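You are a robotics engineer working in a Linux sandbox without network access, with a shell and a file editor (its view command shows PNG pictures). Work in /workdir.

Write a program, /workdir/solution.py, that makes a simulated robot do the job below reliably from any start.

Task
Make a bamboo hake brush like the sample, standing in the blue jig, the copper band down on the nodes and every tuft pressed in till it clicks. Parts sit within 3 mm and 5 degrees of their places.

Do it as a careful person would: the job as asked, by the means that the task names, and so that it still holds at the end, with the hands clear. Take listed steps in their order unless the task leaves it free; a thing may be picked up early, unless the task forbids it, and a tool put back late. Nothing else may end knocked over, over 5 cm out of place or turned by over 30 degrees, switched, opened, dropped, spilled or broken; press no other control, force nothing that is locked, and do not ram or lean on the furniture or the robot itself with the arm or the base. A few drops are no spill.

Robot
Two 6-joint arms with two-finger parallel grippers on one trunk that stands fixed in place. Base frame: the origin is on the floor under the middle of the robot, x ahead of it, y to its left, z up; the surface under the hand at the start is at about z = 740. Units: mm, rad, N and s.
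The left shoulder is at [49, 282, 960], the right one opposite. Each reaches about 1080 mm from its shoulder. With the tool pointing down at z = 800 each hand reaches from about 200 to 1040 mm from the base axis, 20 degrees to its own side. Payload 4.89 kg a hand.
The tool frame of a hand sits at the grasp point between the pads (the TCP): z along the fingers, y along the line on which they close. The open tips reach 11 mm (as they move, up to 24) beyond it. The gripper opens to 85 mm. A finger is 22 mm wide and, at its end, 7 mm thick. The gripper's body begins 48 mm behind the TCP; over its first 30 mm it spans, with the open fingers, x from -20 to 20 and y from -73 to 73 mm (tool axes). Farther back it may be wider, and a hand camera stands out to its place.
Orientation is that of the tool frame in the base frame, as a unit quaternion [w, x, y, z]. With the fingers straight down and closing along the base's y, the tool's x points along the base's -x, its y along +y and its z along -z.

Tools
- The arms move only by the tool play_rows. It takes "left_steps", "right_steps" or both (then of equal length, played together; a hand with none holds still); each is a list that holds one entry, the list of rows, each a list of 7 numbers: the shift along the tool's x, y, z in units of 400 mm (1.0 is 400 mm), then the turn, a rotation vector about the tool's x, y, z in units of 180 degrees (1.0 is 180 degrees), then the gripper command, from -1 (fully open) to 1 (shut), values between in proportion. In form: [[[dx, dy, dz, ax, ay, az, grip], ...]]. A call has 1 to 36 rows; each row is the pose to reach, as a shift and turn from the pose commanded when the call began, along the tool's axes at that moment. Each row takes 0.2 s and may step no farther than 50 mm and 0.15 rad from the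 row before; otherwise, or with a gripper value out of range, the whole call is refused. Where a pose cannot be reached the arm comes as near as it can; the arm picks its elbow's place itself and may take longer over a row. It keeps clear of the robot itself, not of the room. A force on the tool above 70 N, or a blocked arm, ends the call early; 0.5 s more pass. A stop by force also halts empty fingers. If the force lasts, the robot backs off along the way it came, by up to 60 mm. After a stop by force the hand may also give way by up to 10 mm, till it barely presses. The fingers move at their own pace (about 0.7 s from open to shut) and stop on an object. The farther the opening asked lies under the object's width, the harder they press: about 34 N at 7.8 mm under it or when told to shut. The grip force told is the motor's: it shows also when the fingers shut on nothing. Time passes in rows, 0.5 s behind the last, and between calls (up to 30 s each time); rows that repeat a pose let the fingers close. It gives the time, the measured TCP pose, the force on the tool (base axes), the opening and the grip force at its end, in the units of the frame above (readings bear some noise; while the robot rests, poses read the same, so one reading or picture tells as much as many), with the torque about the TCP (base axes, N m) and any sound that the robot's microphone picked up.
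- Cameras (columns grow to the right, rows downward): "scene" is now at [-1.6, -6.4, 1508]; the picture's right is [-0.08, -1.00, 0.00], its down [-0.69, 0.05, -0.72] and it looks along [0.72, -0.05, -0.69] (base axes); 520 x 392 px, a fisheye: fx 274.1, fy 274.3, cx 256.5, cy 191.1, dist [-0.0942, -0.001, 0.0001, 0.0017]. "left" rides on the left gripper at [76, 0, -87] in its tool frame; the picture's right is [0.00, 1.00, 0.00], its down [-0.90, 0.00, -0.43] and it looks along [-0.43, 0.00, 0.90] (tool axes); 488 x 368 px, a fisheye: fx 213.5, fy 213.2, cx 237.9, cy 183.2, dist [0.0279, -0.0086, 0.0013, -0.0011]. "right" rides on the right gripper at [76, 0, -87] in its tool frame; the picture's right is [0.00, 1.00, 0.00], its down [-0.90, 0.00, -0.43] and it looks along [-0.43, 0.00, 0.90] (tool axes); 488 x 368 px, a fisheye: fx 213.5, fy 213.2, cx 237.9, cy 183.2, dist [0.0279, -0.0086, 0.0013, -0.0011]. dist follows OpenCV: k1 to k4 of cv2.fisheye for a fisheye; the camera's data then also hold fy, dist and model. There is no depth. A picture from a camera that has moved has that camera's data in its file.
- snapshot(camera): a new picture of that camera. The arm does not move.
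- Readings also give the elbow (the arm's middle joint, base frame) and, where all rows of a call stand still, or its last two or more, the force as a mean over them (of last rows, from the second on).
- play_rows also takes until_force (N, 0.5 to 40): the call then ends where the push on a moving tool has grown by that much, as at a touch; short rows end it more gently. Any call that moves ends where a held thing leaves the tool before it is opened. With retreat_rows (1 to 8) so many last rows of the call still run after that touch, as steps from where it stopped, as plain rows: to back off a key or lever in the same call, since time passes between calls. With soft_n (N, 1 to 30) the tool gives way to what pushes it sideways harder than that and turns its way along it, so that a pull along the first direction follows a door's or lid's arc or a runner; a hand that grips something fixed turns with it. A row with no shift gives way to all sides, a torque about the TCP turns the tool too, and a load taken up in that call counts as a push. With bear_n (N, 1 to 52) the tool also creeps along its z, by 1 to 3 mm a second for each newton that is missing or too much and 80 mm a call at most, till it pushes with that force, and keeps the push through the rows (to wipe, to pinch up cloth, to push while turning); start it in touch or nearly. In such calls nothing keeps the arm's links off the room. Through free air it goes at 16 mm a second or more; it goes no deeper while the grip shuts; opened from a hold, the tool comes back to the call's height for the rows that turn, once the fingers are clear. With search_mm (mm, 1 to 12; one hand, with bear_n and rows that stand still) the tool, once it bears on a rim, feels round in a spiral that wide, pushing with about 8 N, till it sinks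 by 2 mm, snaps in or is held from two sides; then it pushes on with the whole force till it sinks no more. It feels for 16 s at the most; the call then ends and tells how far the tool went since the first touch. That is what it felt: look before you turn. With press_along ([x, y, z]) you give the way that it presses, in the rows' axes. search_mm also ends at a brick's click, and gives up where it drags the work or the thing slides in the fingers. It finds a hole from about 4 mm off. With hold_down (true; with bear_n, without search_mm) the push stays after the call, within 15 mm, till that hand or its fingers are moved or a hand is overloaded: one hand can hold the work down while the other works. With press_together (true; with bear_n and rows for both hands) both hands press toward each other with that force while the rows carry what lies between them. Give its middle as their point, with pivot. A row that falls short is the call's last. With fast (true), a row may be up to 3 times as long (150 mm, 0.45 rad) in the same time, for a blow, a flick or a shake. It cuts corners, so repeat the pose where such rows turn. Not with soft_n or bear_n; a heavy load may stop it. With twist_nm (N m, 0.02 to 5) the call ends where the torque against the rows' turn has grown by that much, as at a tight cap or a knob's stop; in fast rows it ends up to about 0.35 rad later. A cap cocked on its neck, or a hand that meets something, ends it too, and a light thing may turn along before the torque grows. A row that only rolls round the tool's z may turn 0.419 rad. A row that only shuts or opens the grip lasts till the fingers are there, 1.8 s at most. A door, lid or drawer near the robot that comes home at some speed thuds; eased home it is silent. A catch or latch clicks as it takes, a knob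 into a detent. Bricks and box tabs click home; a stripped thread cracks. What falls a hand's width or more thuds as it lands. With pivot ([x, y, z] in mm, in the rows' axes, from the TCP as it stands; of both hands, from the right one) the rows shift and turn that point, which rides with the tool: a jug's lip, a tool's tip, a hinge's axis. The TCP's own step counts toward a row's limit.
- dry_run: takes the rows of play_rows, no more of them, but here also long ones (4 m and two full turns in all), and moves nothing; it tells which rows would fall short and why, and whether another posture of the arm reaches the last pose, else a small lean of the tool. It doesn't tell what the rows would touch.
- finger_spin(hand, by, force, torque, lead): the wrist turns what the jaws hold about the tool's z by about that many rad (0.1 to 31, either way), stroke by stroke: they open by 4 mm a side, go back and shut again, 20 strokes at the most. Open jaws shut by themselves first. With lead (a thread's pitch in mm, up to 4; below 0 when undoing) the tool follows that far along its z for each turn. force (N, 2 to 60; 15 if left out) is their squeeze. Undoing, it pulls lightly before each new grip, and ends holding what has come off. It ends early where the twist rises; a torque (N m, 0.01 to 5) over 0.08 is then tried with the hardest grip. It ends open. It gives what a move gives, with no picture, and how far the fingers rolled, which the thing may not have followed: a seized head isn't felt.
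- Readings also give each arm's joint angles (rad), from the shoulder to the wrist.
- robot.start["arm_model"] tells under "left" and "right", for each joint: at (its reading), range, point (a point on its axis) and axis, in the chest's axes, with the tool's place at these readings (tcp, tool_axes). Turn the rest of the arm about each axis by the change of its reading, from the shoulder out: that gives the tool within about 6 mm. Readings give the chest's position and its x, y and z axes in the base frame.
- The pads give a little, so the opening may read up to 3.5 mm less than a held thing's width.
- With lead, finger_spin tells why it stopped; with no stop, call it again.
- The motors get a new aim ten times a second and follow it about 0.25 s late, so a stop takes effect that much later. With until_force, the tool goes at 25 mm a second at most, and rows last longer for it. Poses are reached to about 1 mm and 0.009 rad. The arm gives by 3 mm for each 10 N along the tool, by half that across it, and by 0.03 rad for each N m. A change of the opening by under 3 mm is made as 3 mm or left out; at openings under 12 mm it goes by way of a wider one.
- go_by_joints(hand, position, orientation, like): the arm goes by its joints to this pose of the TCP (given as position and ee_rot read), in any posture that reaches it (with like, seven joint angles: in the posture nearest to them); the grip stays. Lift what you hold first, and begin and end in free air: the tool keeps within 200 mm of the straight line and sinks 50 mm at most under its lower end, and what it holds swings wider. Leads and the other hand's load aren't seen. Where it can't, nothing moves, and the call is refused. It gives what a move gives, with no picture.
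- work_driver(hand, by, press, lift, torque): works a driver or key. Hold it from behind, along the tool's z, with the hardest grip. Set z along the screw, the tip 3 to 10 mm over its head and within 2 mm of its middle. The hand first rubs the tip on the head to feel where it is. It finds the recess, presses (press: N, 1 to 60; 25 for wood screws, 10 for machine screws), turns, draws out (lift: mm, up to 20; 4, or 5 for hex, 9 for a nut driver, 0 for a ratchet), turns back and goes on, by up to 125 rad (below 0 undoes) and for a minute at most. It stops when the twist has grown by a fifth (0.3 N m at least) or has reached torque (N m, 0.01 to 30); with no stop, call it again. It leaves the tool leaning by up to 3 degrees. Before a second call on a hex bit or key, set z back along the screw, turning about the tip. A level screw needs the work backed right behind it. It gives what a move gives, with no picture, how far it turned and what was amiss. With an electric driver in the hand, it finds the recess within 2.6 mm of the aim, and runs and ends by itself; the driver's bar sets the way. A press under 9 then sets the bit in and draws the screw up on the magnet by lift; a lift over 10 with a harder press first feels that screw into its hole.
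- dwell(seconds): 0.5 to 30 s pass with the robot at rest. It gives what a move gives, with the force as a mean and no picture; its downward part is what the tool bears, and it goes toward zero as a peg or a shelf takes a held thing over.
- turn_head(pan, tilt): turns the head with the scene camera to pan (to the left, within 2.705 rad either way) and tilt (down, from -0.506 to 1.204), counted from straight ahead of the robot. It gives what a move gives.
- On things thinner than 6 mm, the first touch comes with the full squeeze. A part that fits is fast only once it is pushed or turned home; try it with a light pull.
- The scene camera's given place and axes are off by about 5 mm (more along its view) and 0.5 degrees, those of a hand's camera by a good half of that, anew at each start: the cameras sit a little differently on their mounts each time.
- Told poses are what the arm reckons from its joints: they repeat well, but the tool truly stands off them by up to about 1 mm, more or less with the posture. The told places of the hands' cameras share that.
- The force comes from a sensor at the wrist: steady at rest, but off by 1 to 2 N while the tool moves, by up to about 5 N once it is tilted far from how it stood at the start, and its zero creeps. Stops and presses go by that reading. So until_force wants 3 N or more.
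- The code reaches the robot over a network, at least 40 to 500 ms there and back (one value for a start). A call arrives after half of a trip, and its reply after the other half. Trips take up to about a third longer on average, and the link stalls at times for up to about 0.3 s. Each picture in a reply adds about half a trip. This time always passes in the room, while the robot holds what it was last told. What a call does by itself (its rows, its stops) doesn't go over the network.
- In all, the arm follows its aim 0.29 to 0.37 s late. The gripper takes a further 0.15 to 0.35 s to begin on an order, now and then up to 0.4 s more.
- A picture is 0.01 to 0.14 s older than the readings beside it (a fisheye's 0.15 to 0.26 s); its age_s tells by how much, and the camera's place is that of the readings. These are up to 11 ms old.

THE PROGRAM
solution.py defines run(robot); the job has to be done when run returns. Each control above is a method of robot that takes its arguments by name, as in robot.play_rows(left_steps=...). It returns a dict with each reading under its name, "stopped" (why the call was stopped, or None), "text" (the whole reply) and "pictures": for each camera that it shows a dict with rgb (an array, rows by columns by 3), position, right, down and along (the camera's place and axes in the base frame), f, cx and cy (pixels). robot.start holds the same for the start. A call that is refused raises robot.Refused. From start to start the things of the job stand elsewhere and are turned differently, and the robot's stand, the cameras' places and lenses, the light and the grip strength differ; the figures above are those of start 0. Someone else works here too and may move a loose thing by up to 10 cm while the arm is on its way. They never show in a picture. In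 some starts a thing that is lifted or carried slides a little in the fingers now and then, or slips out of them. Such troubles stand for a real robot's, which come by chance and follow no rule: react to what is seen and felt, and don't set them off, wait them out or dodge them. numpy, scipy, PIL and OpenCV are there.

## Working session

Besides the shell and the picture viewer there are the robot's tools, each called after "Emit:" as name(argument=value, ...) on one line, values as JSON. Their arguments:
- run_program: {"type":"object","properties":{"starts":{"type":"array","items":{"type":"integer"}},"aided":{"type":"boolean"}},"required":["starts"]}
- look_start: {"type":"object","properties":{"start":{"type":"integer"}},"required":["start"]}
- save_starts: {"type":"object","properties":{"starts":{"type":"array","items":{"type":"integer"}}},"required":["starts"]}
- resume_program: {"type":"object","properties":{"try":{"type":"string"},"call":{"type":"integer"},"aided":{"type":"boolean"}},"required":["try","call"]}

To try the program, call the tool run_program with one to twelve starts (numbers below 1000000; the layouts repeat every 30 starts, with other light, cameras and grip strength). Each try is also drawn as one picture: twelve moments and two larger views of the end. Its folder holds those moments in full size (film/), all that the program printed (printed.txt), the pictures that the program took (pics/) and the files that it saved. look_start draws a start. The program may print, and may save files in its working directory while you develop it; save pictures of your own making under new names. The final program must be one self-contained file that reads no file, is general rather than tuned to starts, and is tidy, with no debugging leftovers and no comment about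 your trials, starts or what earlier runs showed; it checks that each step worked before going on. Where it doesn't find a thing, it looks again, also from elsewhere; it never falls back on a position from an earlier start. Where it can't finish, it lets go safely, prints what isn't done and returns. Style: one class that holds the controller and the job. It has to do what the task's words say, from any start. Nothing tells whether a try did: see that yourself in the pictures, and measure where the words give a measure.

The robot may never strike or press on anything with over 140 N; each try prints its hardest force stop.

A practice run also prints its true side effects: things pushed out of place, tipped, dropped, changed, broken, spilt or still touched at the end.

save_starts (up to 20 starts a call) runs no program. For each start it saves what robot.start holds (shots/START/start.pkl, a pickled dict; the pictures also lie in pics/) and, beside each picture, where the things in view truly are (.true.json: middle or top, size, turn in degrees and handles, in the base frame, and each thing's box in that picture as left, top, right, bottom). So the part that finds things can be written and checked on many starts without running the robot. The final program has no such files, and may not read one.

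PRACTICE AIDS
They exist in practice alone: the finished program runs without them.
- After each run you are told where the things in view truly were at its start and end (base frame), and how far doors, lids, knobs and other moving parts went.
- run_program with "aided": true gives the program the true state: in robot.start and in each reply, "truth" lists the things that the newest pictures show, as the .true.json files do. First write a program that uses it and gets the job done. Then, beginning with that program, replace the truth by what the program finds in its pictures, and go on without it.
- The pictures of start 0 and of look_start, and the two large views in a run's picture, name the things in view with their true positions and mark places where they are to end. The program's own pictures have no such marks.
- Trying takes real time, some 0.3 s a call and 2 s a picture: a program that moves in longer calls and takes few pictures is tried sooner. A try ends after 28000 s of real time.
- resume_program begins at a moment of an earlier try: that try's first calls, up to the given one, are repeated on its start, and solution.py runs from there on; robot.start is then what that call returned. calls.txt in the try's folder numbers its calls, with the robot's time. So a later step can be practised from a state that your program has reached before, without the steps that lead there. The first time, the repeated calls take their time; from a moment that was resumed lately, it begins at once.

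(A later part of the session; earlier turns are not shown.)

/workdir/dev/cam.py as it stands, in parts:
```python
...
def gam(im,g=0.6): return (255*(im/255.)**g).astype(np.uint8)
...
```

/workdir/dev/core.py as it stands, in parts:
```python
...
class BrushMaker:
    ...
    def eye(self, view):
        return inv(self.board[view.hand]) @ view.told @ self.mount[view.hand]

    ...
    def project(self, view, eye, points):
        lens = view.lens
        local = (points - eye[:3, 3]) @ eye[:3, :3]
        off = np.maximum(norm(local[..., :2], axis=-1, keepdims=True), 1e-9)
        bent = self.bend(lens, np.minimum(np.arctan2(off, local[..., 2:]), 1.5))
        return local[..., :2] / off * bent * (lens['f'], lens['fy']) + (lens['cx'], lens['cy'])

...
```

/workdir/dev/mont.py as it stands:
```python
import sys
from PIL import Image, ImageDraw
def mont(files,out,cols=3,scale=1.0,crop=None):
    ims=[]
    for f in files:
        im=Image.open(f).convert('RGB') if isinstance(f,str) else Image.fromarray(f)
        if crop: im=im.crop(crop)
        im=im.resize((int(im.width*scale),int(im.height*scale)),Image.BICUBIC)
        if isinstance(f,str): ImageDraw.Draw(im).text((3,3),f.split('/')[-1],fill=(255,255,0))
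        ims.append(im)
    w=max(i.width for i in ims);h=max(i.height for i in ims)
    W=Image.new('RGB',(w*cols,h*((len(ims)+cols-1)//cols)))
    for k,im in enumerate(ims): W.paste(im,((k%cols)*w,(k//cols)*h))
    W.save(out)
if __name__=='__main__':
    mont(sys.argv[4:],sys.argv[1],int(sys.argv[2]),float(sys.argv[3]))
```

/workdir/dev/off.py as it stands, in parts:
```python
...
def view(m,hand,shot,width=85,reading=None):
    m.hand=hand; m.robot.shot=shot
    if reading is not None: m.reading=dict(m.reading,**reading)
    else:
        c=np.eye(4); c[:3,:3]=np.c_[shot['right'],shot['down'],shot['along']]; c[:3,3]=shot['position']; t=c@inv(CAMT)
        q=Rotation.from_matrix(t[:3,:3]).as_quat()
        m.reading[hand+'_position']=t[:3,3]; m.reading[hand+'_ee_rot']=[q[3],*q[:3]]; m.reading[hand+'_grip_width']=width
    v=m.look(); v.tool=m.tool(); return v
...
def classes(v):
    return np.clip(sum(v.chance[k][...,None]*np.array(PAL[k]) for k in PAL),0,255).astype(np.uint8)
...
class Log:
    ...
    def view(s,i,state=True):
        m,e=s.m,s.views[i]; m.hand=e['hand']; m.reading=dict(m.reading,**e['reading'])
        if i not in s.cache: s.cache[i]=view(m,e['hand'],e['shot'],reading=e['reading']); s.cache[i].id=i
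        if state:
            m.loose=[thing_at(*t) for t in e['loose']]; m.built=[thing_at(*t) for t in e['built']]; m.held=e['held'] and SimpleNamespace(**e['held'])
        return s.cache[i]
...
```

Emit:
run_program(starts=[17,20,21,22,23,24,25,27,28,29], aided=true)

```text
start 17: the program ran to its end; ended at 492 s after 211 calls; force stops 0; side effects: none; picture: runs/014_start17/film.png
truly, at the start (base frame, mm): walnut butt bar middle [760.0, -173.0, 763.0], turned 22.0 degrees; bamboo pipe middle [610.0, 225.0, 813.0], turned -90.0 degrees; bamboo pipe middle [610.0, 177.0, 813.0], turned -90.0 degrees; bamboo pipe middle [610.0, 129.0, 813.0], turned -90.0 degrees; bamboo pipe middle [610.0, 81.0, 813.0], turned -90.0 degrees; bamboo pipe middle [610.0, 33.0, 813.0], turned -90.0 degrees; copper band middle [768.0, 10.0, 756.0], turned -173.0 degrees; goat hair tuft middle [577.0, -505.0, 773.0], turned 100.0 degrees; goat hair tuft middle [610.0, -311.0, 780.0], turned -90.0 degrees; goat hair tuft middle [514.0, -165.0, 773.0], turned 119.0 degrees; goat hair tuft middle [611.0, -519.0, 773.0], turned 25.0 degrees; goat hair tuft middle [610.0, -455.0, 780.0], turned -90.0 degrees; bamboo sample brush middle [770.0, -420.0, 835.0], turned -90.0 degrees; iron brush jig middle [650.0, -115.0, 762.0], turned -90.0 degrees; brush parts board middle [650.0, -115.0, 758.0], turned -90.0 degrees
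truly, at the end (base frame, mm): walnut butt bar middle [649.0, -115.0, 777.0], turned 90.0 degrees; bamboo pipe middle [649.0, -83.0, 827.0], turned -91.0 degrees; bamboo pipe middle [649.0, -99.0, 827.0], turned -90.0 degrees; bamboo pipe middle [649.0, -115.0, 827.0], turned -90.0 degrees; bamboo pipe middle [649.0, -131.0, 827.0], turned -92.0 degrees; bamboo pipe middle [649.0, -148.0, 827.0], turned -91.0 degrees; copper band middle [649.0, -115.0, 846.0], turned -90.0 degrees; goat hair tuft middle [649.0, -132.0, 903.0], turned 72.0 degrees; goat hair tuft middle [649.0, -99.0, 903.0], turned -90.0 degrees; goat hair tuft middle [649.0, -83.0, 903.0], turned 118.0 degrees; goat hair tuft middle [649.0, -147.0, 903.0], turned 24.0 degrees; goat hair tuft middle [649.0, -115.0, 903.0], turned -90.0 degrees; yellow painting smock middle [689.0, 482.0, 772.0], its own corners (two of the hem, then the upper outer ends) [[684.0, 561.0, 741.0], [694.0, 489.0, 741.0], [591.0, 433.0, 741.0], [766.0, 537.0, 741.0]], the middle of its top edge [667.0, 399.0, 745.0], 20% lying open; bamboo sample brush middle [770.0, -420.0, 835.0], turned -90.0 degrees
The brush is made.

start 20: the program ran to its end; ended at 486 s after 208 calls; force stops 0; side effects: none; picture: runs/014_start20/film.png
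truly, at the start (base frame, mm): walnut butt bar middle [870.0, 176.0, 763.0], turned -143.0 degrees; bamboo pipe middle [710.0, 375.0, 813.0], turned -90.0 degrees; bamboo pipe middle [710.0, 327.0, 813.0], turned -90.0 degrees; bamboo pipe middle [710.0, 279.0, 813.0], turned -90.0 degrees; bamboo pipe middle [710.0, 231.0, 813.0], turned -90.0 degrees; bamboo pipe middle [710.0, 183.0, 813.0], turned -90.0 degrees; copper band middle [854.0, -88.0, 756.0], turned -19.0 degrees; goat hair tuft middle [633.0, -18.0, 773.0], turned -119.0 degrees; goat hair tuft middle [619.0, -55.0, 773.0], turned 156.0 degrees; goat hair tuft middle [653.0, -52.0, 773.0], turned -118.0 degrees; goat hair tuft middle [710.0, -257.0, 780.0], turned -90.0 degrees; goat hair tuft middle [703.0, -352.0, 773.0], turned -166.0 degrees; yellow painting smock middle [789.0, 632.0, 772.0], its own corners (two of the hem, then the upper outer ends) [[784.0, 711.0, 741.0], [794.0, 639.0, 741.0], [691.0, 583.0, 741.0], [866.0, 687.0, 741.0]], the middle of its top edge [767.0, 549.0, 745.0], 20% lying open; bamboo sample brush middle [870.0, -270.0, 835.0], turned -90.0 degrees
truly, at the end (base frame, mm): walnut butt bar middle [750.0, 35.0, 777.0], turned -90.0 degrees; bamboo pipe middle [750.0, 67.0, 827.0], turned -90.0 degrees; bamboo pipe middle [750.0, 51.0, 827.0], turned -117.0 degrees; bamboo pipe middle [750.0, 34.0, 827.0], turned -90.0 degrees; bamboo pipe middle [750.0, 18.0, 827.0], turned -90.0 degrees; bamboo pipe middle [750.0, 2.0, 827.0], turned -90.0 degrees; copper band middle [749.0, 34.0, 846.0], turned -90.0 degrees; goat hair tuft middle [750.0, 67.0, 903.0], turned -119.0 degrees; goat hair tuft middle [750.0, 34.0, 903.0], turned 157.0 degrees; goat hair tuft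 middle [749.0, 51.0, 903.0], turned -75.0 degrees; goat hair tuft middle [750.0, 18.0, 903.0], turned -90.0 degrees; goat hair tuft middle [750.0, 2.0, 903.0], turned -166.0 degrees
The brush is made.

start 21: the program ran to its end; ended at 192 s after 103 calls; force stops 0; side effects: none; picture: runs/014_start21/film.png
truly, at the start (base frame, mm): walnut butt bar middle [792.0, 20.0, 763.0], turned 88.0 degrees; bamboo pipe middle [610.0, 225.0, 813.0], turned -90.0 degrees; bamboo pipe middle [610.0, 177.0, 813.0], turned -90.0 degrees; bamboo pipe middle [610.0, 129.0, 813.0], turned -90.0 degrees; bamboo pipe middle [610.0, 81.0, 813.0], turned -90.0 degrees; bamboo pipe middle [610.0, 33.0, 813.0], turned -90.0 degrees; copper band middle [776.0, -214.0, 756.0], turned -146.0 degrees; goat hair tuft middle [527.0, -141.0, 773.0], turned 67.0 degrees; goat hair tuft middle [589.0, -140.0, 773.0], turned 11.0 degrees; goat hair tuft middle [610.0, -359.0, 780.0], turned -90.0 degrees; goat hair tuft middle [589.0, -541.0, 773.0], turned 172.0 degrees; goat hair tuft middle [579.0, -468.0, 773.0], turned 113.0 degrees; bamboo sample brush middle [770.0, -420.0, 835.0], turned -90.0 degrees; iron brush jig middle [650.0, -115.0, 762.0], turned -90.0 degrees; brush parts board middle [650.0, -115.0, 758.0], turned -90.0 degrees
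truly, at the end (base frame, mm): walnut butt bar middle [792.0, 20.0, 763.0], turned 88.0 degrees; bamboo pipe middle [610.0, 225.0, 813.0], turned -90.0 degrees; bamboo pipe middle [610.0, 177.0, 813.0], turned -90.0 degrees; bamboo pipe middle [610.0, 129.0, 813.0], turned -90.0 degrees; bamboo pipe middle [610.0, 81.0, 813.0], turned -90.0 degrees; bamboo pipe middle [610.0, 33.0, 813.0], turned -90.0 degrees; copper band middle [776.0, -214.0, 756.0], turned -146.0 degrees; goat hair tuft middle [528.0, -254.0, 773.0], turned 67.0 degrees; goat hair tuft middle [528.0, -325.0, 773.0], turned -4.0 degrees; goat hair tuft middle [610.0, -359.0, 780.0], turned -90.0 degrees; goat hair tuft middle [589.0, -541.0, 773.0], turned 172.0 degrees; goat hair tuft middle [579.0, -468.0, 773.0], turned 113.0 degrees; yellow painting smock middle [689.0, 482.0, 772.0], its own corners (two of the hem, then the upper outer ends) [[684.0, 561.0, 741.0], [694.0, 489.0, 741.0], [591.0, 433.0, 741.0], [766.0, 537.0, 741.0]], the middle of its top edge [667.0, 399.0, 745.0], 20% lying open; bamboo sample brush middle [770.0, -420.0, 835.0], turned -90.0 degrees
Trouble: no room to take a tuft.
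Trouble: no room to take a tuft.
Trouble: no room to take a tuft.
Trouble: no room to take a tuft.
Trouble: no room to take a tuft.
Trouble: no room to take a tuft.
Not finished: too much has gone wrong. Still to be put in: bar, pipe, pipe, pipe, pipe, pipe, band, tuft, tuft

start 22: the program ran to its end; ended at 471 s after 217 calls; force stops 0; side effects: none; picture: runs/014_start22/film.png
truly, at the start (base frame, mm): walnut butt bar middle [818.0, 31.0, 763.0], turned -179.0 degrees; bamboo pipe middle [660.0, 225.0, 813.0], turned -90.0 degrees; bamboo pipe middle [660.0, 177.0, 813.0], turned -90.0 degrees; bamboo pipe middle [660.0, 129.0, 813.0], turned -90.0 degrees; bamboo pipe middle [660.0, 81.0, 813.0], turned -90.0 degrees; bamboo pipe middle [660.0, 33.0, 813.0], turned -90.0 degrees; copper band middle [854.0, -30.0, 756.0], turned -10.0 degrees; goat hair tuft middle [568.0, -139.0, 773.0], turned 168.0 degrees; goat hair tuft middle [625.0, -181.0, 773.0], turned 110.0 degrees; goat hair tuft middle [660.0, -359.0, 780.0], turned -90.0 degrees; goat hair tuft middle [654.0, -503.0, 773.0], turned 39.0 degrees; goat hair tuft middle [660.0, -455.0, 780.0], turned -90.0 degrees; bamboo sample brush middle [820.0, -420.0, 835.0], turned -90.0 degrees; yellow painting smock middle [739.0, 482.0, 772.0], its own corners (two of the hem, then the upper outer ends) [[734.0, 561.0, 741.0], [744.0, 489.0, 741.0], [641.0, 433.0, 741.0], [816.0, 537.0, 741.0]], the middle of its top edge [717.0, 399.0, 745.0], 20% lying open; iron brush jig middle [700.0, -115.0, 762.0], turned -90.0 degrees; brush parts board middle [700.0, -115.0, 758.0], turned -90.0 degrees
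truly, at the end (base frame, mm): walnut butt bar middle [699.0, -115.0, 777.0], turned 90.0 degrees; bamboo pipe middle [699.0, -81.0, 827.0], turned -91.0 degrees; bamboo pipe middle [699.0, -98.0, 827.0], turned -90.0 degrees; bamboo pipe middle [699.0, -114.0, 827.0], turned -90.0 degrees; bamboo pipe middle [699.0, -131.0, 827.0], turned -90.0 degrees; bamboo pipe middle [699.0, -148.0, 827.0], turned -89.0 degrees; copper band middle [699.0, -115.0, 846.0], turned -90.0 degrees; goat hair tuft middle [699.0, -98.0, 903.0], turned 167.0 degrees; goat hair tuft middle [699.0, -81.0, 903.0], turned 125.0 degrees; goat hair tuft middle [699.0, -114.0, 903.0], turned -90.0 degrees; goat hair tuft middle [700.0, -147.0, 903.0], turned 42.0 degrees; goat hair tuft middle [699.0, -131.0, 903.0], turned -90.0 degrees; yellow painting smock middle [739.0, 482.0, 772.0], its own corners (two of the hem, then the upper outer ends) [[734.0, 561.0, 741.0], [744.0, 489.0, 741.0], [641.0, 433.0, 741.0], [816.0, 537.0, 741.0]], the middle of its top edge [717.0, 399.0, 745.0], 20% lying open
The brush is made.

start 23: the program ran to its end; ended at 461 s after 211 calls; force stops 0; side effects: none; picture: runs/014_start23/film.png
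truly, at the start (base frame, mm): walnut butt bar middle [819.0, 114.0, 763.0], turned -40.0 degrees; bamboo pipe middle [610.0, 325.0, 813.0], turned -90.0 degrees; bamboo pipe middle [610.0, 277.0, 813.0], turned -90.0 degrees; bamboo pipe middle [610.0, 229.0, 813.0], turned -90.0 degrees; bamboo pipe middle [610.0, 181.0, 813.0], turned -90.0 degrees; bamboo pipe middle [610.0, 133.0, 813.0], turned -90.0 degrees; copper band middle [781.0, -158.0, 756.0], turned -40.0 degrees; goat hair tuft middle [573.0, -95.0, 773.0], turned -149.0 degrees; goat hair tuft middle [518.0, -56.0, 773.0], turned -157.0 degrees; goat hair tuft middle [610.0, -259.0, 780.0], turned -90.0 degrees; goat hair tuft middle [607.0, -126.0, 773.0], turned 140.0 degrees; goat hair tuft middle [605.0, -395.0, 773.0], turned 138.0 degrees; iron brush jig middle [650.0, -15.0, 762.0], turned -90.0 degrees; brush parts board middle [650.0, -15.0, 758.0], turned -90.0 degrees; bamboo sample brush middle [770.0, -320.0, 835.0], turned -90.0 degrees
truly, at the end (base frame, mm): walnut butt bar middle [650.0, -16.0, 777.0], turned -90.0 degrees; bamboo pipe middle [650.0, 17.0, 827.0], turned -89.0 degrees; bamboo pipe middle [650.0, 1.0, 827.0], turned -92.0 degrees; bamboo pipe middle [650.0, -16.0, 827.0], turned -90.0 degrees; bamboo pipe middle [649.0, -32.0, 827.0], turned -90.0 degrees; bamboo pipe middle [649.0, -49.0, 827.0], turned -91.0 degrees; copper band middle [649.0, -15.0, 846.0], turned -90.0 degrees; goat hair tuft middle [650.0, 17.0, 903.0], turned -148.0 degrees; goat hair tuft middle [649.0, -16.0, 903.0], turned -157.0 degrees; goat hair tuft middle [650.0, -32.0, 903.0], turned -90.0 degrees; goat hair tuft middle [650.0, 0.0, 903.0], turned 136.0 degrees; goat hair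 tuft middle [649.0, -48.0, 903.0], turned 136.0 degrees; yellow painting smock middle [689.0, 582.0, 772.0], its own corners (two of the hem, then the upper outer ends) [[684.0, 661.0, 741.0], [694.0, 589.0, 741.0], [591.0, 533.0, 741.0], [766.0, 637.0, 741.0]], the middle of its top edge [667.0, 499.0, 745.0], 20% lying open; bamboo sample brush middle [770.0, -320.0, 835.0], turned -90.0 degrees
The brush is made.

start 24: the program ran to its end; ended at 398 s after 207 calls; force stops 0; side effects: none; picture: runs/014_start24/film.png
truly, at the start (base frame, mm): walnut butt bar middle [868.0, -65.0, 763.0], turned -94.0 degrees; bamboo pipe middle [660.0, 275.0, 813.0], turned -90.0 degrees; bamboo pipe middle [660.0, 227.0, 813.0], turned -90.0 degrees; bamboo pipe middle [660.0, 179.0, 813.0], turned -90.0 degrees; bamboo pipe middle [660.0, 131.0, 813.0], turned -90.0 degrees; bamboo pipe middle [660.0, 83.0, 813.0], turned -90.0 degrees; copper band middle [800.0, -13.0, 756.0], turned -87.0 degrees; goat hair tuft middle [601.0, -90.0, 773.0], turned -2.0 degrees; goat hair tuft middle [657.0, -176.0, 773.0], turned -37.0 degrees; goat hair tuft middle [660.0, -309.0, 780.0], turned -90.0 degrees; goat hair tuft middle [628.0, -381.0, 773.0], turned -122.0 degrees; goat hair tuft middle [654.0, -462.0, 773.0], turned 98.0 degrees; bamboo sample brush middle [820.0, -370.0, 835.0], turned -90.0 degrees; iron brush jig middle [700.0, -65.0, 762.0], turned -90.0 degrees; brush parts board middle [700.0, -65.0, 758.0], turned -90.0 degrees; yellow painting smock middle [739.0, 532.0, 772.0], its own corners (two of the hem, then the upper outer ends) [[734.0, 611.0, 741.0], [744.0, 539.0, 741.0], [641.0, 483.0, 741.0], [816.0, 587.0, 741.0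]], the middle of its top edge [717.0, 449.0, 745.0], 20% lying open
truly, at the end (base frame, mm): walnut butt bar middle [701.0, -65.0, 777.0], turned -90.0 degrees; bamboo pipe middle [701.0, -32.0, 827.0], turned -107.0 degrees; bamboo pipe middle [701.0, -49.0, 827.0], turned -93.0 degrees; bamboo pipe middle [701.0, -65.0, 827.0], turned -114.0 degrees; bamboo pipe middle [701.0, -81.0, 827.0], turned -92.0 degrees; bamboo pipe middle [701.0, -98.0, 827.0], turned -87.0 degrees; copper band middle [700.0, -65.0, 846.0], turned -90.0 degrees; goat hair tuft middle [701.0, -32.0, 903.0], turned -3.0 degrees; goat hair tuft middle [701.0, -49.0, 903.0], turned -44.0 degrees; goat hair tuft middle [701.0, -65.0, 903.0], turned -90.0 degrees; goat hair tuft middle [701.0, -81.0, 903.0], turned -124.0 degrees; goat hair tuft middle [701.0, -98.0, 903.0], turned 103.0 degrees; yellow painting smock middle [739.0, 532.0, 772.0], its own corners (two of the hem, then the upper outer ends) [[734.0, 611.0, 741.0], [744.0, 539.0, 741.0], [641.0, 483.0, 741.0], [816.0, 587.0, 741.0]], the middle of its top edge [717.0, 449.0, 745.0], 20% lying open
The brush is made.

start 25: the program ran to its end; ended at 762 s after 372 calls; force stops 0; side effects: hake tuft3 is still touched; picture: runs/014_start25/film.png
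truly, at the start (base frame, mm): walnut butt bar middle [796.0, 270.0, 763.0], turned 93.0 degrees; bamboo pipe middle [610.0, 425.0, 813.0], turned -90.0 degrees; bamboo pipe middle [610.0, 377.0, 813.0], turned -90.0 degrees; bamboo pipe middle [610.0, 329.0, 813.0], turned -90.0 degrees; bamboo pipe middle [610.0, 281.0, 813.0], turned -90.0 degrees; bamboo pipe middle [610.0, 233.0, 813.0], turned -90.0 degrees; copper band middle [737.0, -48.0, 756.0], turned 176.0 degrees; goat hair tuft middle [579.0, -275.0, 773.0], turned 85.0 degrees; goat hair tuft middle [562.0, 53.0, 773.0], turned -86.0 degrees; goat hair tuft middle [599.0, -8.0, 756.0], turned -177.0 degrees; goat hair tuft middle [610.0, -207.0, 780.0], turned -90.0 degrees; goat hair tuft middle [609.0, -335.0, 773.0], turned -177.0 degrees; iron brush jig middle [650.0, 85.0, 762.0], turned -90.0 degrees; bamboo sample brush middle [770.0, -220.0, 835.0], turned -90.0 degrees; brush parts board middle [650.0, 85.0, 758.0], turned -90.0 degrees; yellow painting smock middle [689.0, 682.0, 772.0], its own corners (two of the hem, then the upper outer ends) [[684.0, 761.0, 741.0], [694.0, 689.0, 741.0], [591.0, 633.0, 741.0], [766.0, 737.0, 741.0]], the middle of its top edge [667.0, 599.0, 745.0], 20% lying open
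truly, at the end (base frame, mm): walnut butt bar middle [650.0, 86.0, 777.0], turned 90.0 degrees; bamboo pipe middle [550.0, 244.0, 762.0], turned -95.0 degrees; bamboo pipe middle [651.0, 102.0, 827.0], turned -75.0 degrees; bamboo pipe middle [650.0, 86.0, 827.0], turned -105.0 degrees; bamboo pipe middle [650.0, 69.0, 827.0], turned -105.0 degrees; bamboo pipe middle [650.0, 53.0, 827.0], turned -105.0 degrees; copper band middle [550.0, 201.0, 766.0], turned 91.0 degrees; goat hair tuft middle [546.0, 77.0, 756.0], turned -156.0 degrees; goat hair tuft middle [550.0, 169.0, 770.0], turned -6.0 degrees; goat hair tuft middle [651.0, 100.0, 911.0], turned -90.0 degrees; iron brush jig middle [650.0, 85.0, 762.0], turned -90.0 degrees; brush parts board middle [650.0, 85.0, 758.0], turned -90.0 degrees; bamboo sample brush middle [770.0, -220.0, 835.0], turned -90.0 degrees; yellow painting smock middle [689.0, 682.0, 772.0], its own corners (two of the hem, then the upper outer ends) [[684.0, 761.0, 741.0], [694.0, 689.0, 741.0], [591.0, 633.0, 741.0], [766.0, 737.0, 741.0]], the middle of its top edge [667.0, 599.0, 745.0], 20% lying open
Trouble: the fingers did not close on the tuft.
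Trouble: the fingers did not close on the tuft.
Trouble: the fingers did not close on the tuft.
Trouble: the fingers did not close on the tuft.
Trouble: the fingers did not close on the tuft.
Trouble: the part slipped out of the fingers.
Trouble: the tuft is not where it was.
Trouble: the tuft does not click.
Trouble: the tuft does not go in.
ABORTED

start 27: the program ran to its end; ended at 341 s after 162 calls; force stops 0; side effects: none; picture: runs/014_start27/film.png
truly, at the start (base frame, mm): walnut butt bar middle [724.0, 89.0, 763.0], turned 90.0 degrees; bamboo pipe middle [610.0, 425.0, 813.0], turned -90.0 degrees; bamboo pipe middle [610.0, 377.0, 813.0], turned -90.0 degrees; bamboo pipe middle [610.0, 329.0, 813.0], turned -90.0 degrees; bamboo pipe middle [610.0, 281.0, 813.0], turned -90.0 degrees; bamboo pipe middle [610.0, 233.0, 813.0], turned -90.0 degrees; copper band middle [730.0, -99.0, 756.0], turned 83.0 degrees; goat hair tuft middle [564.0, 56.0, 773.0], turned 110.0 degrees; goat hair tuft middle [610.0, -111.0, 780.0], turned -90.0 degrees; goat hair tuft middle [576.0, -316.0, 773.0], turned -141.0 degrees; goat hair tuft middle [574.0, -235.0, 773.0], turned -123.0 degrees; goat hair tuft middle [610.0, -255.0, 780.0], turned -90.0 degrees; bamboo sample brush middle [770.0, -220.0, 835.0], turned -90.0 degrees; iron brush jig middle [650.0, 85.0, 762.0], turned -90.0 degrees; brush parts board middle [650.0, 85.0, 758.0], turned -90.0 degrees
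truly, at the end (base frame, mm): walnut butt bar middle [768.0, 366.0, 763.0], turned -180.0 degrees; bamboo pipe middle [610.0, 425.0, 813.0], turned -90.0 degrees; bamboo pipe middle [610.0, 377.0, 813.0], turned -90.0 degrees; bamboo pipe middle [610.0, 329.0, 813.0], turned -90.0 degrees; bamboo pipe middle [610.0, 281.0, 813.0], turned -90.0 degrees; bamboo pipe middle [610.0, 233.0, 813.0], turned -90.0 degrees; copper band middle [730.0, -99.0, 756.0], turned 83.0 degrees; goat hair tuft middle [564.0, 56.0, 773.0], turned 110.0 degrees; goat hair tuft middle [610.0, -111.0, 780.0], turned -90.0 degrees; goat hair tuft middle [576.0, -316.0, 773.0], turned -141.0 degrees; goat hair tuft middle [574.0, -235.0, 773.0], turned -123.0 degrees; goat hair tuft middle [610.0, -255.0, 780.0], turned -90.0 degrees; yellow painting smock middle [689.0, 682.0, 772.0], its own corners (two of the hem, then the upper outer ends) [[684.0, 761.0, 741.0], [693.0, 689.0, 741.0], [591.0, 633.0, 741.0], [766.0, 737.0, 741.0]], the middle of its top edge [667.0, 599.0, 745.0], 20% lying open
Trouble: the tuft is not where it was.
Trouble: the tuft is not where it was.
Trouble: the tuft is not where it was.
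Trouble: the tuft is not where it was.
Trouble: the tuft is not where it was.
Trouble: the tuft is not where it was.
Not finished: too much has gone wrong. Still to be put in: bar, pipe, pipe, pipe, pipe, pipe, band, tuft, tuft

start 28: the program ran to its end; ended at 463 s after 227 calls; force stops 0; side effects: none; picture: runs/014_start28/film.png
truly, at the start (base frame, mm): walnut butt bar middle [769.0, -216.0, 763.0], turned -14.0 degrees; bamboo pipe middle [610.0, 275.0, 813.0], turned -90.0 degrees; bamboo pipe middle [610.0, 227.0, 813.0], turned -90.0 degrees; bamboo pipe middle [610.0, 179.0, 813.0], turned -90.0 degrees; bamboo pipe middle [610.0, 131.0, 813.0], turned -90.0 degrees; bamboo pipe middle [610.0, 83.0, 813.0], turned -90.0 degrees; copper band middle [664.0, -198.0, 756.0], turned 121.0 degrees; goat hair tuft middle [610.0, -213.0, 780.0], turned -90.0 degrees; goat hair tuft middle [610.0, -261.0, 780.0], turned -90.0 degrees; goat hair tuft middle [578.0, -133.0, 773.0], turned -116.0 degrees; goat hair tuft middle [610.0, -357.0, 780.0], turned -90.0 degrees; goat hair tuft middle [579.0, -452.0, 773.0], turned -142.0 degrees; bamboo sample brush middle [770.0, -370.0, 835.0], turned -90.0 degrees; iron brush jig middle [650.0, -65.0, 762.0], turned -90.0 degrees; brush parts board middle [650.0, -65.0, 758.0], turned -90.0 degrees
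truly, at the end (base frame, mm): walnut butt bar middle [650.0, -65.0, 777.0], turned -90.0 degrees; bamboo pipe middle [650.0, -32.0, 827.0], turned -90.0 degrees; bamboo pipe middle [650.0, -48.0, 827.0], turned -93.0 degrees; bamboo pipe middle [650.0, -65.0, 827.0], turned -90.0 degrees; bamboo pipe middle [650.0, -81.0, 827.0], turned -90.0 degrees; bamboo pipe middle [651.0, -98.0, 827.0], turned -88.0 degrees; copper band middle [650.0, -65.0, 846.0], turned 91.0 degrees; goat hair tuft middle [650.0, -48.0, 903.0], turned -90.0 degrees; goat hair tuft middle [650.0, -65.0, 903.0], turned -90.0 degrees; goat hair tuft middle [650.0, -32.0, 903.0], turned -103.0 degrees; goat hair tuft middle [650.0, -81.0, 903.0], turned -90.0 degrees; goat hair tuft middle [651.0, -98.0, 903.0], turned -137.0 degrees; yellow painting smock middle [689.0, 532.0, 772.0], its own corners (two of the hem, then the upper outer ends) [[684.0, 611.0, 741.0], [694.0, 539.0, 741.0], [591.0, 483.0, 741.0], [766.0, 587.0, 741.0]], the middle of its top edge [667.0, 449.0, 745.0], 20% lying open; bamboo sample brush middle [770.0, -370.0, 835.0], turned -90.0 degrees
The brush is made.

start 29: the program ran to its end; ended at 463 s after 224 calls; force stops 0; side effects: none; picture: runs/014_start29/film.png
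truly, at the start (base frame, mm): walnut butt bar middle [730.0, 137.0, 763.0], turned -68.0 degrees; bamboo pipe middle [660.0, 275.0, 813.0], turned -90.0 degrees; bamboo pipe middle [660.0, 227.0, 813.0], turned -90.0 degrees; bamboo pipe middle [660.0, 179.0, 813.0], turned -90.0 degrees; bamboo pipe middle [660.0, 131.0, 813.0], turned -90.0 degrees; bamboo pipe middle [660.0, 83.0, 813.0], turned -90.0 degrees; copper band middle [833.0, -170.0, 756.0], turned 163.0 degrees; goat hair tuft middle [604.0, -89.0, 773.0], turned 117.0 degrees; goat hair tuft middle [661.0, -494.0, 773.0], turned 150.0 degrees; goat hair tuft middle [660.0, -309.0, 780.0], turned -90.0 degrees; goat hair tuft middle [660.0, -357.0, 780.0], turned -90.0 degrees; goat hair tuft middle [660.0, -405.0, 780.0], turned -90.0 degrees; bamboo sample brush middle [820.0, -370.0, 835.0], turned -90.0 degrees; iron brush jig middle [700.0, -65.0, 762.0], turned -90.0 degrees; brush parts board middle [700.0, -65.0, 758.0], turned -90.0 degrees
truly, at the end (base frame, mm): walnut butt bar middle [700.0, -65.0, 777.0], turned -90.0 degrees; bamboo pipe middle [699.0, -33.0, 827.0], turned -61.0 degrees; bamboo pipe middle [699.0, -49.0, 827.0], turned -90.0 degrees; bamboo pipe middle [700.0, -65.0, 827.0], turned -90.0 degrees; bamboo pipe middle [700.0, -82.0, 827.0], turned -90.0 degrees; bamboo pipe middle [700.0, -99.0, 827.0], turned -90.0 degrees; copper band middle [699.0, -66.0, 846.0], turned 91.0 degrees; goat hair tuft middle [699.0, -33.0, 903.0], turned 116.0 degrees; goat hair tuft middle [700.0, -99.0, 903.0], turned 119.0 degrees; goat hair tuft middle [699.0, -49.0, 903.0], turned -90.0 degrees; goat hair tuft middle [699.0, -65.0, 903.0], turned -90.0 degrees; goat hair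 tuft middle [700.0, -82.0, 903.0], turned -91.0 degrees; yellow painting smock middle [739.0, 532.0, 772.0], its own corners (two of the hem, then the upper outer ends) [[734.0, 611.0, 741.0], [744.0, 539.0, 741.0], [641.0, 483.0, 741.0], [816.0, 587.0, 741.0]], the middle of its top edge [717.0, 449.0, 745.0], 20% lying open
The brush is made.
```

```bash
cd /workdir; grep -v "^        *pipe\|calibrated" runs/014_start27/log.txt | cut -c1-190 | head -40; echo; grep -v "^        *pipe\|calibrated\|held\|touch\|test" runs/014_start21/log.txt | cut -c1-190 | head -24
```

```text
  74.1 #33 stock True views [1, 5, 6, 7, 11, 12] cpu 4.8
         tuft [ -40.  -196.    31.5] z[0. 0. 1.] y90.0  | est-true [ 1.6  0.7 -0.1] yaw -90.0 tilt 0
         tuft [ -40.  -340.    31.5] z[0. 0. 1.] y90.0  | est-true [ 2.5  0.7 -0.1] yaw -90.0 tilt 0
         band [  79.65 -184.44    7.5 ] z[0. 0. 1.] y83.6  | est-true [ 1.1  1.  -0.1] yaw 83.0 tilt 0
         bar [73.74  4.3  14.  ] z[0. 0. 1.] y90.0  | est-true [-0.   1.7 -0.6] yaw 90.0 tilt 0
         tuft [-86.25 -29.19  24.5 ] z[0. 0. 1.] y90.0  | est-true [ 0.2  0.2 -0.1] yaw 110.0 tilt 0
         tuft [61.87 -7.43  6.8 ] z[-0.69  0.73  0.  ] y-46.8  | est-true [148.2  22.9 -17.8] yaw 110.0 tilt 0
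         tuft [ -76.88 -320.97   24.5 ] z[0. 0. 1.] y90.0  | est-true [ 1.5 -0.5 -0.1] yaw -123.0 tilt 0
  74.1 #33 CHOOSE bar [73.74  4.3  14.  ] z[0. 0. 1.] y90.0 left head -90 pitch -0 open 34.0 to [100. 140.  14.] z[0. 0. 1.] y180.0 head -0 pitch -0 cpu 0.7
  87.1 #36   measure [13] moved [ 0.1  -0.46  0.  ] [73.84  3.84 14.  ] z[0. 0. 1.] y90.0  | est-true [-0.8  0.6 -0.4] yaw 90.0 tilt 0
  90.4 #38   measure [13, 14] moved [ 0.09 -0.15  0.  ] [73.93  3.7  14.  ] z[0. 0. 1.] y90.0  | est-true [-0.7  0.5 -0.4] yaw 90.0 tilt 0
  94.2 #40   test slide 2.0 6.1
  96.0 #41   picked True w 23.9 42.0  | est-true [-0.4  1.2  1.7] yaw 90.0 tilt 0
 101.2 #43   held 15 px [ 2.99  1.3   1.08  1.08  0.   -1.   -2.26] shift [-0.88  0.7   1.  ] turn [-0.   -3.89  0.  ] w 23.9  | est-true [-0.8  0.2  0.6] yaw 180.0 tilt 6
 101.2 #43   test error foot [ 0.46  0.72 -0.87] swing [-0.1   2.02  0.2 ]
 103.7 #45   held 16 px [ 0.64  0.96  1.01  1.02  0.    0.07 -0.7 ] shift [-0.15  0.43  0.1 ] turn [-0.    0.07  0.  ] w 23.9  | est-true [ 0.   0.2 -0.1] yaw 180.0 tilt 0
 106.8 #46     touch 3 True tool [102.25 139.61  42.7 ] F [-0.2  0.   0.4]  | est-true [-0.4 -0.  -0.3] yaw 180.0 tilt 0
 109.6 #48   let go [100.87 140.1   14.09] z[-0. -0.  1.] y179.7  | est-true [-0.4 -0.  -0.3] yaw 180.0 tilt 0 real 121
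 109.6 #48 CHOOSE tuft [61.87 -7.43  6.8 ] z[-0.69  0.73  0.  ] y-46.8 left head -47 pitch -0 open 20.6 to [120.    0.    6.8] z[0. 1. 0.] y-90.0 head -90 pitch -0 cpu 0.5
 114.1 #50   measure [17] moved [0. 0. 0.] [61.87 -7.43  6.8 ] z[-0.69  0.73  0.  ] y-46.8  | est-true [147.2  22.3 -17.6] yaw 110.0 tilt 0
Trouble: the tuft is not where it was.
 121.0 #54 stock False views [18, 19] cpu 0.1
         tuft [ -40.  -340.    31.5] z[0. 0. 1.] y90.0  | est-true [0.8 0.3 0.1] yaw -90.0 tilt 0
         tuft [ -76.88 -320.97   24.5 ] z[0. 0. 1.] y90.0  | est-true [-0.1 -0.9  0.1] yaw -123.0 tilt 0
         bar [100.87 140.1   14.  ] z[0. 0. 1.] y180.0  | est-true [-0.4 -0.  -0.4] yaw 180.0 tilt 0
         band [  79.65 -185.44    7.5 ] z[0. 0. 1.] y83.6  | est-true [-0.2 -0.6  0.1] yaw 83.0 tilt 0
         tuft [ -41.  -196.    31.5] z[0. 0. 1.] y90.0  | est-true [-0.8  0.3  0.1] yaw -90.0 tilt 0
         tuft [-87.25 -30.19  24.5 ] z[0. 0. 1.] y90.0  | est-true [-1.8 -1.1  0.1] yaw 110.0 tilt 0
 125.1 #56 stock True views [18, 19, 20] cpu 0.7
         tuft [ -40.  -340.    31.5] z[0. 0. 1.] y90.0  | est-true [0.8 0.3 0.1] yaw -90.0 tilt 0
         tuft [ -76.88 -320.97   24.5 ] z[0. 0. 1.] y90.0  | est-true [-0.1 -0.9  0.1] yaw -123.0 tilt 0
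         band [  79.65 -185.44    7.5 ] z[0. 0. 1.] y83.6  | est-true [-0.2 -0.6  0.1] yaw 83.0 tilt 0
         bar [ 99.87 139.1   14.  ] z[0. 0. 1.] y180.0  | est-true [-1.4 -1.  -0.4] yaw 180.0 tilt 0
         tuft [ -40.  -196.    31.5] z[0. 0. 1.] y90.0  | est-true [0.2 0.3 0.1] yaw -90.0 tilt 0
         tuft [-87.25 -30.19  24.5 ] z[0. 0. 1.] y90.0  | est-true [-1.8 -1.1  0.1] yaw 110.0 tilt 0
         tuft [ 63.37 140.22   6.8 ] z[ 0.26 -0.97  0.  ] y105.0  | est-true [148.1 169.9 -17.6] yaw 110.0 tilt 0
 125.1 #56 CHOOSE bar [ 99.87 139.1   14.  ] z[0. 0. 1.] y180.0 left head -0 pitch -0 open 40.0 to [100. 280.  14.] z[0. 0. 1.] y180.0 head -0 pitch -0 cpu 0.7
 129.2 #58   measure [21] moved [0.85 0.78 0.  ] [100.72 139.88  14.  ] z[0. 0. 1.] y179.7  | est-true [-0.5 -0.2 -0.4] yaw 180.0 tilt 0
 132.4 #60   measure [21, 22] moved [-0.06  0.16  0.  ] [100.65 140.04  14.  ] z[0. 0. 1.] y179.8  | est-true [-0.6 -0.1 -0.4] yaw 180.0 tilt 0
 136.3 #62   test slide 4.7 -6.2

  74.0 #34 stock True views [1, 5, 6, 7, 11, 12] cpu 6.2
         tuft [ -39.  -244.    31.5] z[0. 0. 1.] y90.0  | est-true [-0.9  0.2  0.2] yaw -90.0 tilt 0
         band [125.44 -99.24   7.5 ] z[0. 0. 1.] y-146.2  | est-true [-1.6 -1.   0.2] yaw -146.0 tilt 0
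         bar [141.27 135.24  14.  ] z[0. 0. 1.] y87.5  | est-true [-0.5 -0.6 -0.3] yaw 88.0 tilt 0
         tuft [-122.86  -26.13   24.5 ] z[0. 0. 1.] y90.0  | est-true [-0.5  0.5  0.2] yaw 67.0 tilt 0
         tuft [-60.22 -24.53  24.5 ] z[0. 0. 1.] y90.0  | est-true [0.1 0.8 0.2] yaw 11.0 tilt 0
         tuft [ -69.9  -354.57   24.5 ] z[0. 0. 1.] y90.0  | est-true [-1.4 -1.2  0.2] yaw 113.0 tilt 0
         tuft [-52.96 -17.38   6.8 ] z[0.46 0.89 0.  ] y-117.7  | est-true [  7.4   7.9 -17.5] yaw 11.0 tilt 0
  74.0 #34 CHOOSE tuft [-60.22 -24.53  24.5 ] z[0. 0. 1.] y90.0 right head -0 pitch -0 open 29.5 to [-120.   -70.    24.5] z[0. 0. 1.] y90.0 head -0 pitch -0 cpu 0.4
  83.6 #36   measure [13] moved [10.09 -7.15  0.  ] [-50.13 -31.69  24.5 ] z[0. 0. 1.] y90.0  | est-true [10.2 -6.4  0.2] yaw 11.0 tilt 0
  83.6 #36   picked False w 45.2 0.0 
  83.6 #36 CHOOSE tuft [-50.13 -31.69  24.5 ] z[0. 0. 1.] y90.0 right head 15 pitch -20 open 29.5 to [-120.   -70.    24.5] z[-0.  0.  1.] y75.0 head -0 pitch -20 cpu 0.4
  86.2 #38   measure [14] moved [ 1.11 -6.24  0.  ] [-49.02 -37.92  24.5 ] z[0. 0. 1.] y90.0  | est-true [ 11.2 -12.7   0.2] yaw 11.0 tilt 0
  86.2 #38   picked False w 45.2 0.0 
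  86.2 #38 CHOOSE tuft [-49.02 -37.92  24.5 ] z[0. 0. 1.] y90.0 right head 15 pitch -20 open 29.5 to [-120.   -70.    24.5] z[-0.  0.  1.] y75.0 head -0 pitch -20 cpu 0.4
  88.4 #40   measure [15] moved [1.74 0.66 0.  ] [-47.28 -37.26  24.5 ] z[0. 0. 1.] y90.0  | est-true [ 13.  -12.    0.2] yaw 11.0 tilt 0
  90.4 #42   measure [15, 16] moved [-13.98  12.3    0.  ] [-61.26 -24.96  24.5 ] z[0. 0. 1.] y90.0  | est-true [-0.9  0.3  0.2] yaw 11.0 tilt 0
  90.4 #42   picked False w 29.1 0.0 
  90.4 #42 CHOOSE tuft [-61.26 -24.96  24.5 ] z[0. 0. 1.] y90.0 right head 15 pitch -0 open 29.5 to [-120.   -70.    24.5] z[0. 0. 1.] y75.0 head -0 pitch -0 cpu 0.5
  93.2 #44   measure [17] moved [ 1.57 -0.15  0.  ] [-59.69 -25.11  24.5 ] z[0. 0. 1.] y90.0  | est-true [0.6 0.2 0.2] yaw 11.0 tilt 0
  95.0 #46   measure [17, 18] moved [-2.73 -0.81  0.  ] [-62.42 -25.92  24.5 ] z[0. 0. 1.] y90.0  | est-true [-2.1 -0.6  0.2] yaw 11.0 tilt 0
 101.5 #49   picked True w 14.8 37.7  | est-true [-1.9 -0.7  9. ] yaw 11.0 tilt 2
 109.8 #54   let go [-120.12  -70.16   24.6 ] z[-0.01  0.    1.  ] y75.0  | est-true [-3.  -1.5 -0.7] yaw -4.0 tilt 0 real 115
 109.8 #54 CHOOSE tuft [-122.86  -26.13   24.5 ] z[0. 0. 1.] y90.0 right head 90 pitch -0 open 29.5 to [-120.  -140.    24.5] z[0. 0. 1.] y90.0 head 90 pitch -0 cpu 0.8
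```

```bash
cd /workdir; grep -v "^        *pipe\|calibrated\|  held\|touch\|remeas\|test err" runs/014_start25/log.txt | cut -c1-175 | awk 'NR<30'
```

```text
  76.3 #32 stock True views [1, 5, 6, 7, 11, 12] cpu 5.1
         tuft [ -40.  -291.    31.5] z[0. 0. 1.] y90.0  | est-true [0.4 0.1 0.2] yaw -90.0 tilt 0
         band [  87.97 -133.11    7.5 ] z[0. 0. 1.] y175.9  | est-true [ 1.3 -0.9  0.2] yaw 176.0 tilt 0
         bar [145.22 185.68  14.  ] z[0. 0. 1.] y93.7  | est-true [-0.7 -0.1 -0.3] yaw 93.0 tilt 0
         tuft [-51.68 -91.61   6.8 ] z[-0.08  1.    0.  ] y-85.3  | est-true [-0.4  0.5 -0.5] yaw -177.0 tilt 88
         tuft [-88.1  -31.65  24.5 ] z[0. 0. 1.] y90.0  | est-true [ 0.1 -0.5  0.2] yaw -86.0 tilt 0
         tuft [ -41.3  -419.47   24.5 ] z[0. 0. 1.] y90.0  | est-true [ 0.2 -0.3  0.2] yaw -177.0 tilt 0
         tuft [ -71.62 -359.77   24.5 ] z[0. 0. 1.] y90.0  | est-true [-0.2 -0.6  0.2] yaw 85.0 tilt 0
  76.3 #32 CHOOSE tuft [-51.68 -91.61   6.8 ] z[-0.08  1.    0.  ] y-85.3 right head -85 pitch -0 open 29.6 to [-100.  -105.     6.8] z[0. 1. 0.] y-90.0 head -90 pitch -0 cpu 
  86.1 #34   measure [13] moved [-0.27 -1.01  0.  ] [-51.95 -92.63   6.8 ] z[-0.06  1.    0.  ] y-86.7  | est-true [-0.7 -0.5 -0.5] yaw -177.0 tilt 88
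  89.9 #36   measure [13, 14] moved [0.28 0.19 0.  ] [-51.67 -92.43   6.8 ] z[-0.05  1.    0.  ] y-87.3  | est-true [-0.4 -0.3 -0.5] yaw -177.0 tilt 88
  94.6 #38   test slide 7.7 6.6
Trouble: the fingers did not close on the tuft.
 108.1 #45 stock True views [15, 16] cpu 0.1
         tuft [ -40.  -291.    31.5] z[0. 0. 1.] y90.0  | est-true [0.4 0.1 0.2] yaw -90.0 tilt 0
         bar [145.22 185.68  14.  ] z[0. 0. 1.] y93.7  | est-true [-0.7 -0.1 -0.3] yaw 93.0 tilt 0
         tuft [ -41.3  -419.47   24.5 ] z[0. 0. 1.] y90.0  | est-true [ 0.2 -0.3  0.2] yaw -177.0 tilt 0
         tuft [ -71.62 -359.77   24.5 ] z[0. 0. 1.] y90.0  | est-true [-0.2 -0.6  0.2] yaw 84.0 tilt 0
         band [  86.97 -133.11    7.5 ] z[0. 0. 1.] y175.9  | est-true [ 0.3 -0.9  0.2] yaw 176.0 tilt 0
         tuft [-51.67 -91.43   6.8 ] z[-0.05  1.    0.  ] y-87.3  | est-true [-0.4  0.7 -0.5] yaw -178.0 tilt 88
         tuft [ -40.  -291.    31.5] z[0. 0. 1.] y90.0  | est-true [0.4 0.1 0.2] yaw -90.0 tilt 0
 108.1 #45 CHOOSE tuft [-51.67 -91.43   6.8 ] z[-0.05  1.    0.  ] y-87.3 right head -87 pitch -0 open 29.6 to [-100.  -105.     6.8] z[0. 1. 0.] y-90.0 head -90 pitch -0 cpu 
 112.7 #47   measure [17] moved [-0.02 -0.8   0.  ] [-51.69 -92.23   6.8 ] z[-0.04  1.    0.  ] y-87.5  | est-true [-0.4 -0.1 -0.5] yaw -178.0 tilt 88
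 116.6 #49   measure [17, 18] moved [ 0.05 -0.07  0.  ] [-51.64 -92.31   6.8 ] z[-0.04  1.    0.  ] y-87.5  | est-true [-0.4 -0.2 -0.5] yaw -178.0 tilt 88
 121.4 #51   test slide 5.9 3.1
Trouble: the fingers did not close on the tuft.
 133.2 #57 stock True views [19, 20] cpu 0.2
         tuft [ -40.  -291.    31.5] z[0. 0. 1.] y90.0  | est-true [0.4 0.1 0.2] yaw -90.0 tilt 0
         bar [145.22 185.68  14.  ] z[0. 0. 1.] y93.7  | est-true [-0.7 -0.1 -0.3] yaw 93.0 tilt 0
```

```bash
cd /workdir; cat > dev/t19.py <<'E'
from off import *
# crops of a board point in several views: RUN x y z ids...
L=Log(sys.argv[1]); m=L.m; P=np.array(list(map(float,sys.argv[2:5]))); ims=[]
for i in map(int,sys.argv[5:]):
    v=L.view(i); o=m.project(v,m.eye(v),P[None])[0].astype(int)
    if not(0<o[0]<488 and 0<o[1]<368): continue
    x0,y0=np.clip(o-(30,30),0,(488-60,368-60)); crop=(x0,y0,x0+60,y0+60)
    a1=gam(cv2.resize(v.lens['rgb'][y0:y0+60,x0:x0+60],None,fx=4,fy=4,interpolation=cv2.INTER_CUBIC),.9); cv2.putText(a1,'%s %d %s'%(sys.argv[1],i,o),(3,14),0,.5,(255,255,255))
    ims.append(np.vstack([a1,cv2.resize(classes(v)[y0:y0+60,x0:x0+60],None,fx=4,fy=4,interpolation=cv2.INTER_NEAREST)]))
cv2.imwrite('v/a.png',np.hstack(ims)[...,::-1])
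E
python3 dev/t19.py 14:27 62 -7 7 1 5 7 11; cp v/a.png v/b1.png; python3 dev/t19.py 14:27 -74 -401 24 11 12; cp v/a.png v/b2.png;  python3 dev/t19.py 14:21 -60 -24 24 1 5 6 7 11 12; cp v/a.png v/b3.png; python3 - <<'E'
import cv2,numpy as np
a=[cv2.imread(f'/workdir/v/b{k}.png') for k in (1,2,3)]; r=[np.hstack(a[:2]),a[2]]; W=max(x.shape[1] for x in r)
cv2.imwrite('/workdir/v/a.png',np.vstack([np.pad(x,((0,0),(0,W-x.shape[1]),(0,0))) for x in r]))
E
```

```text
(no output)
```

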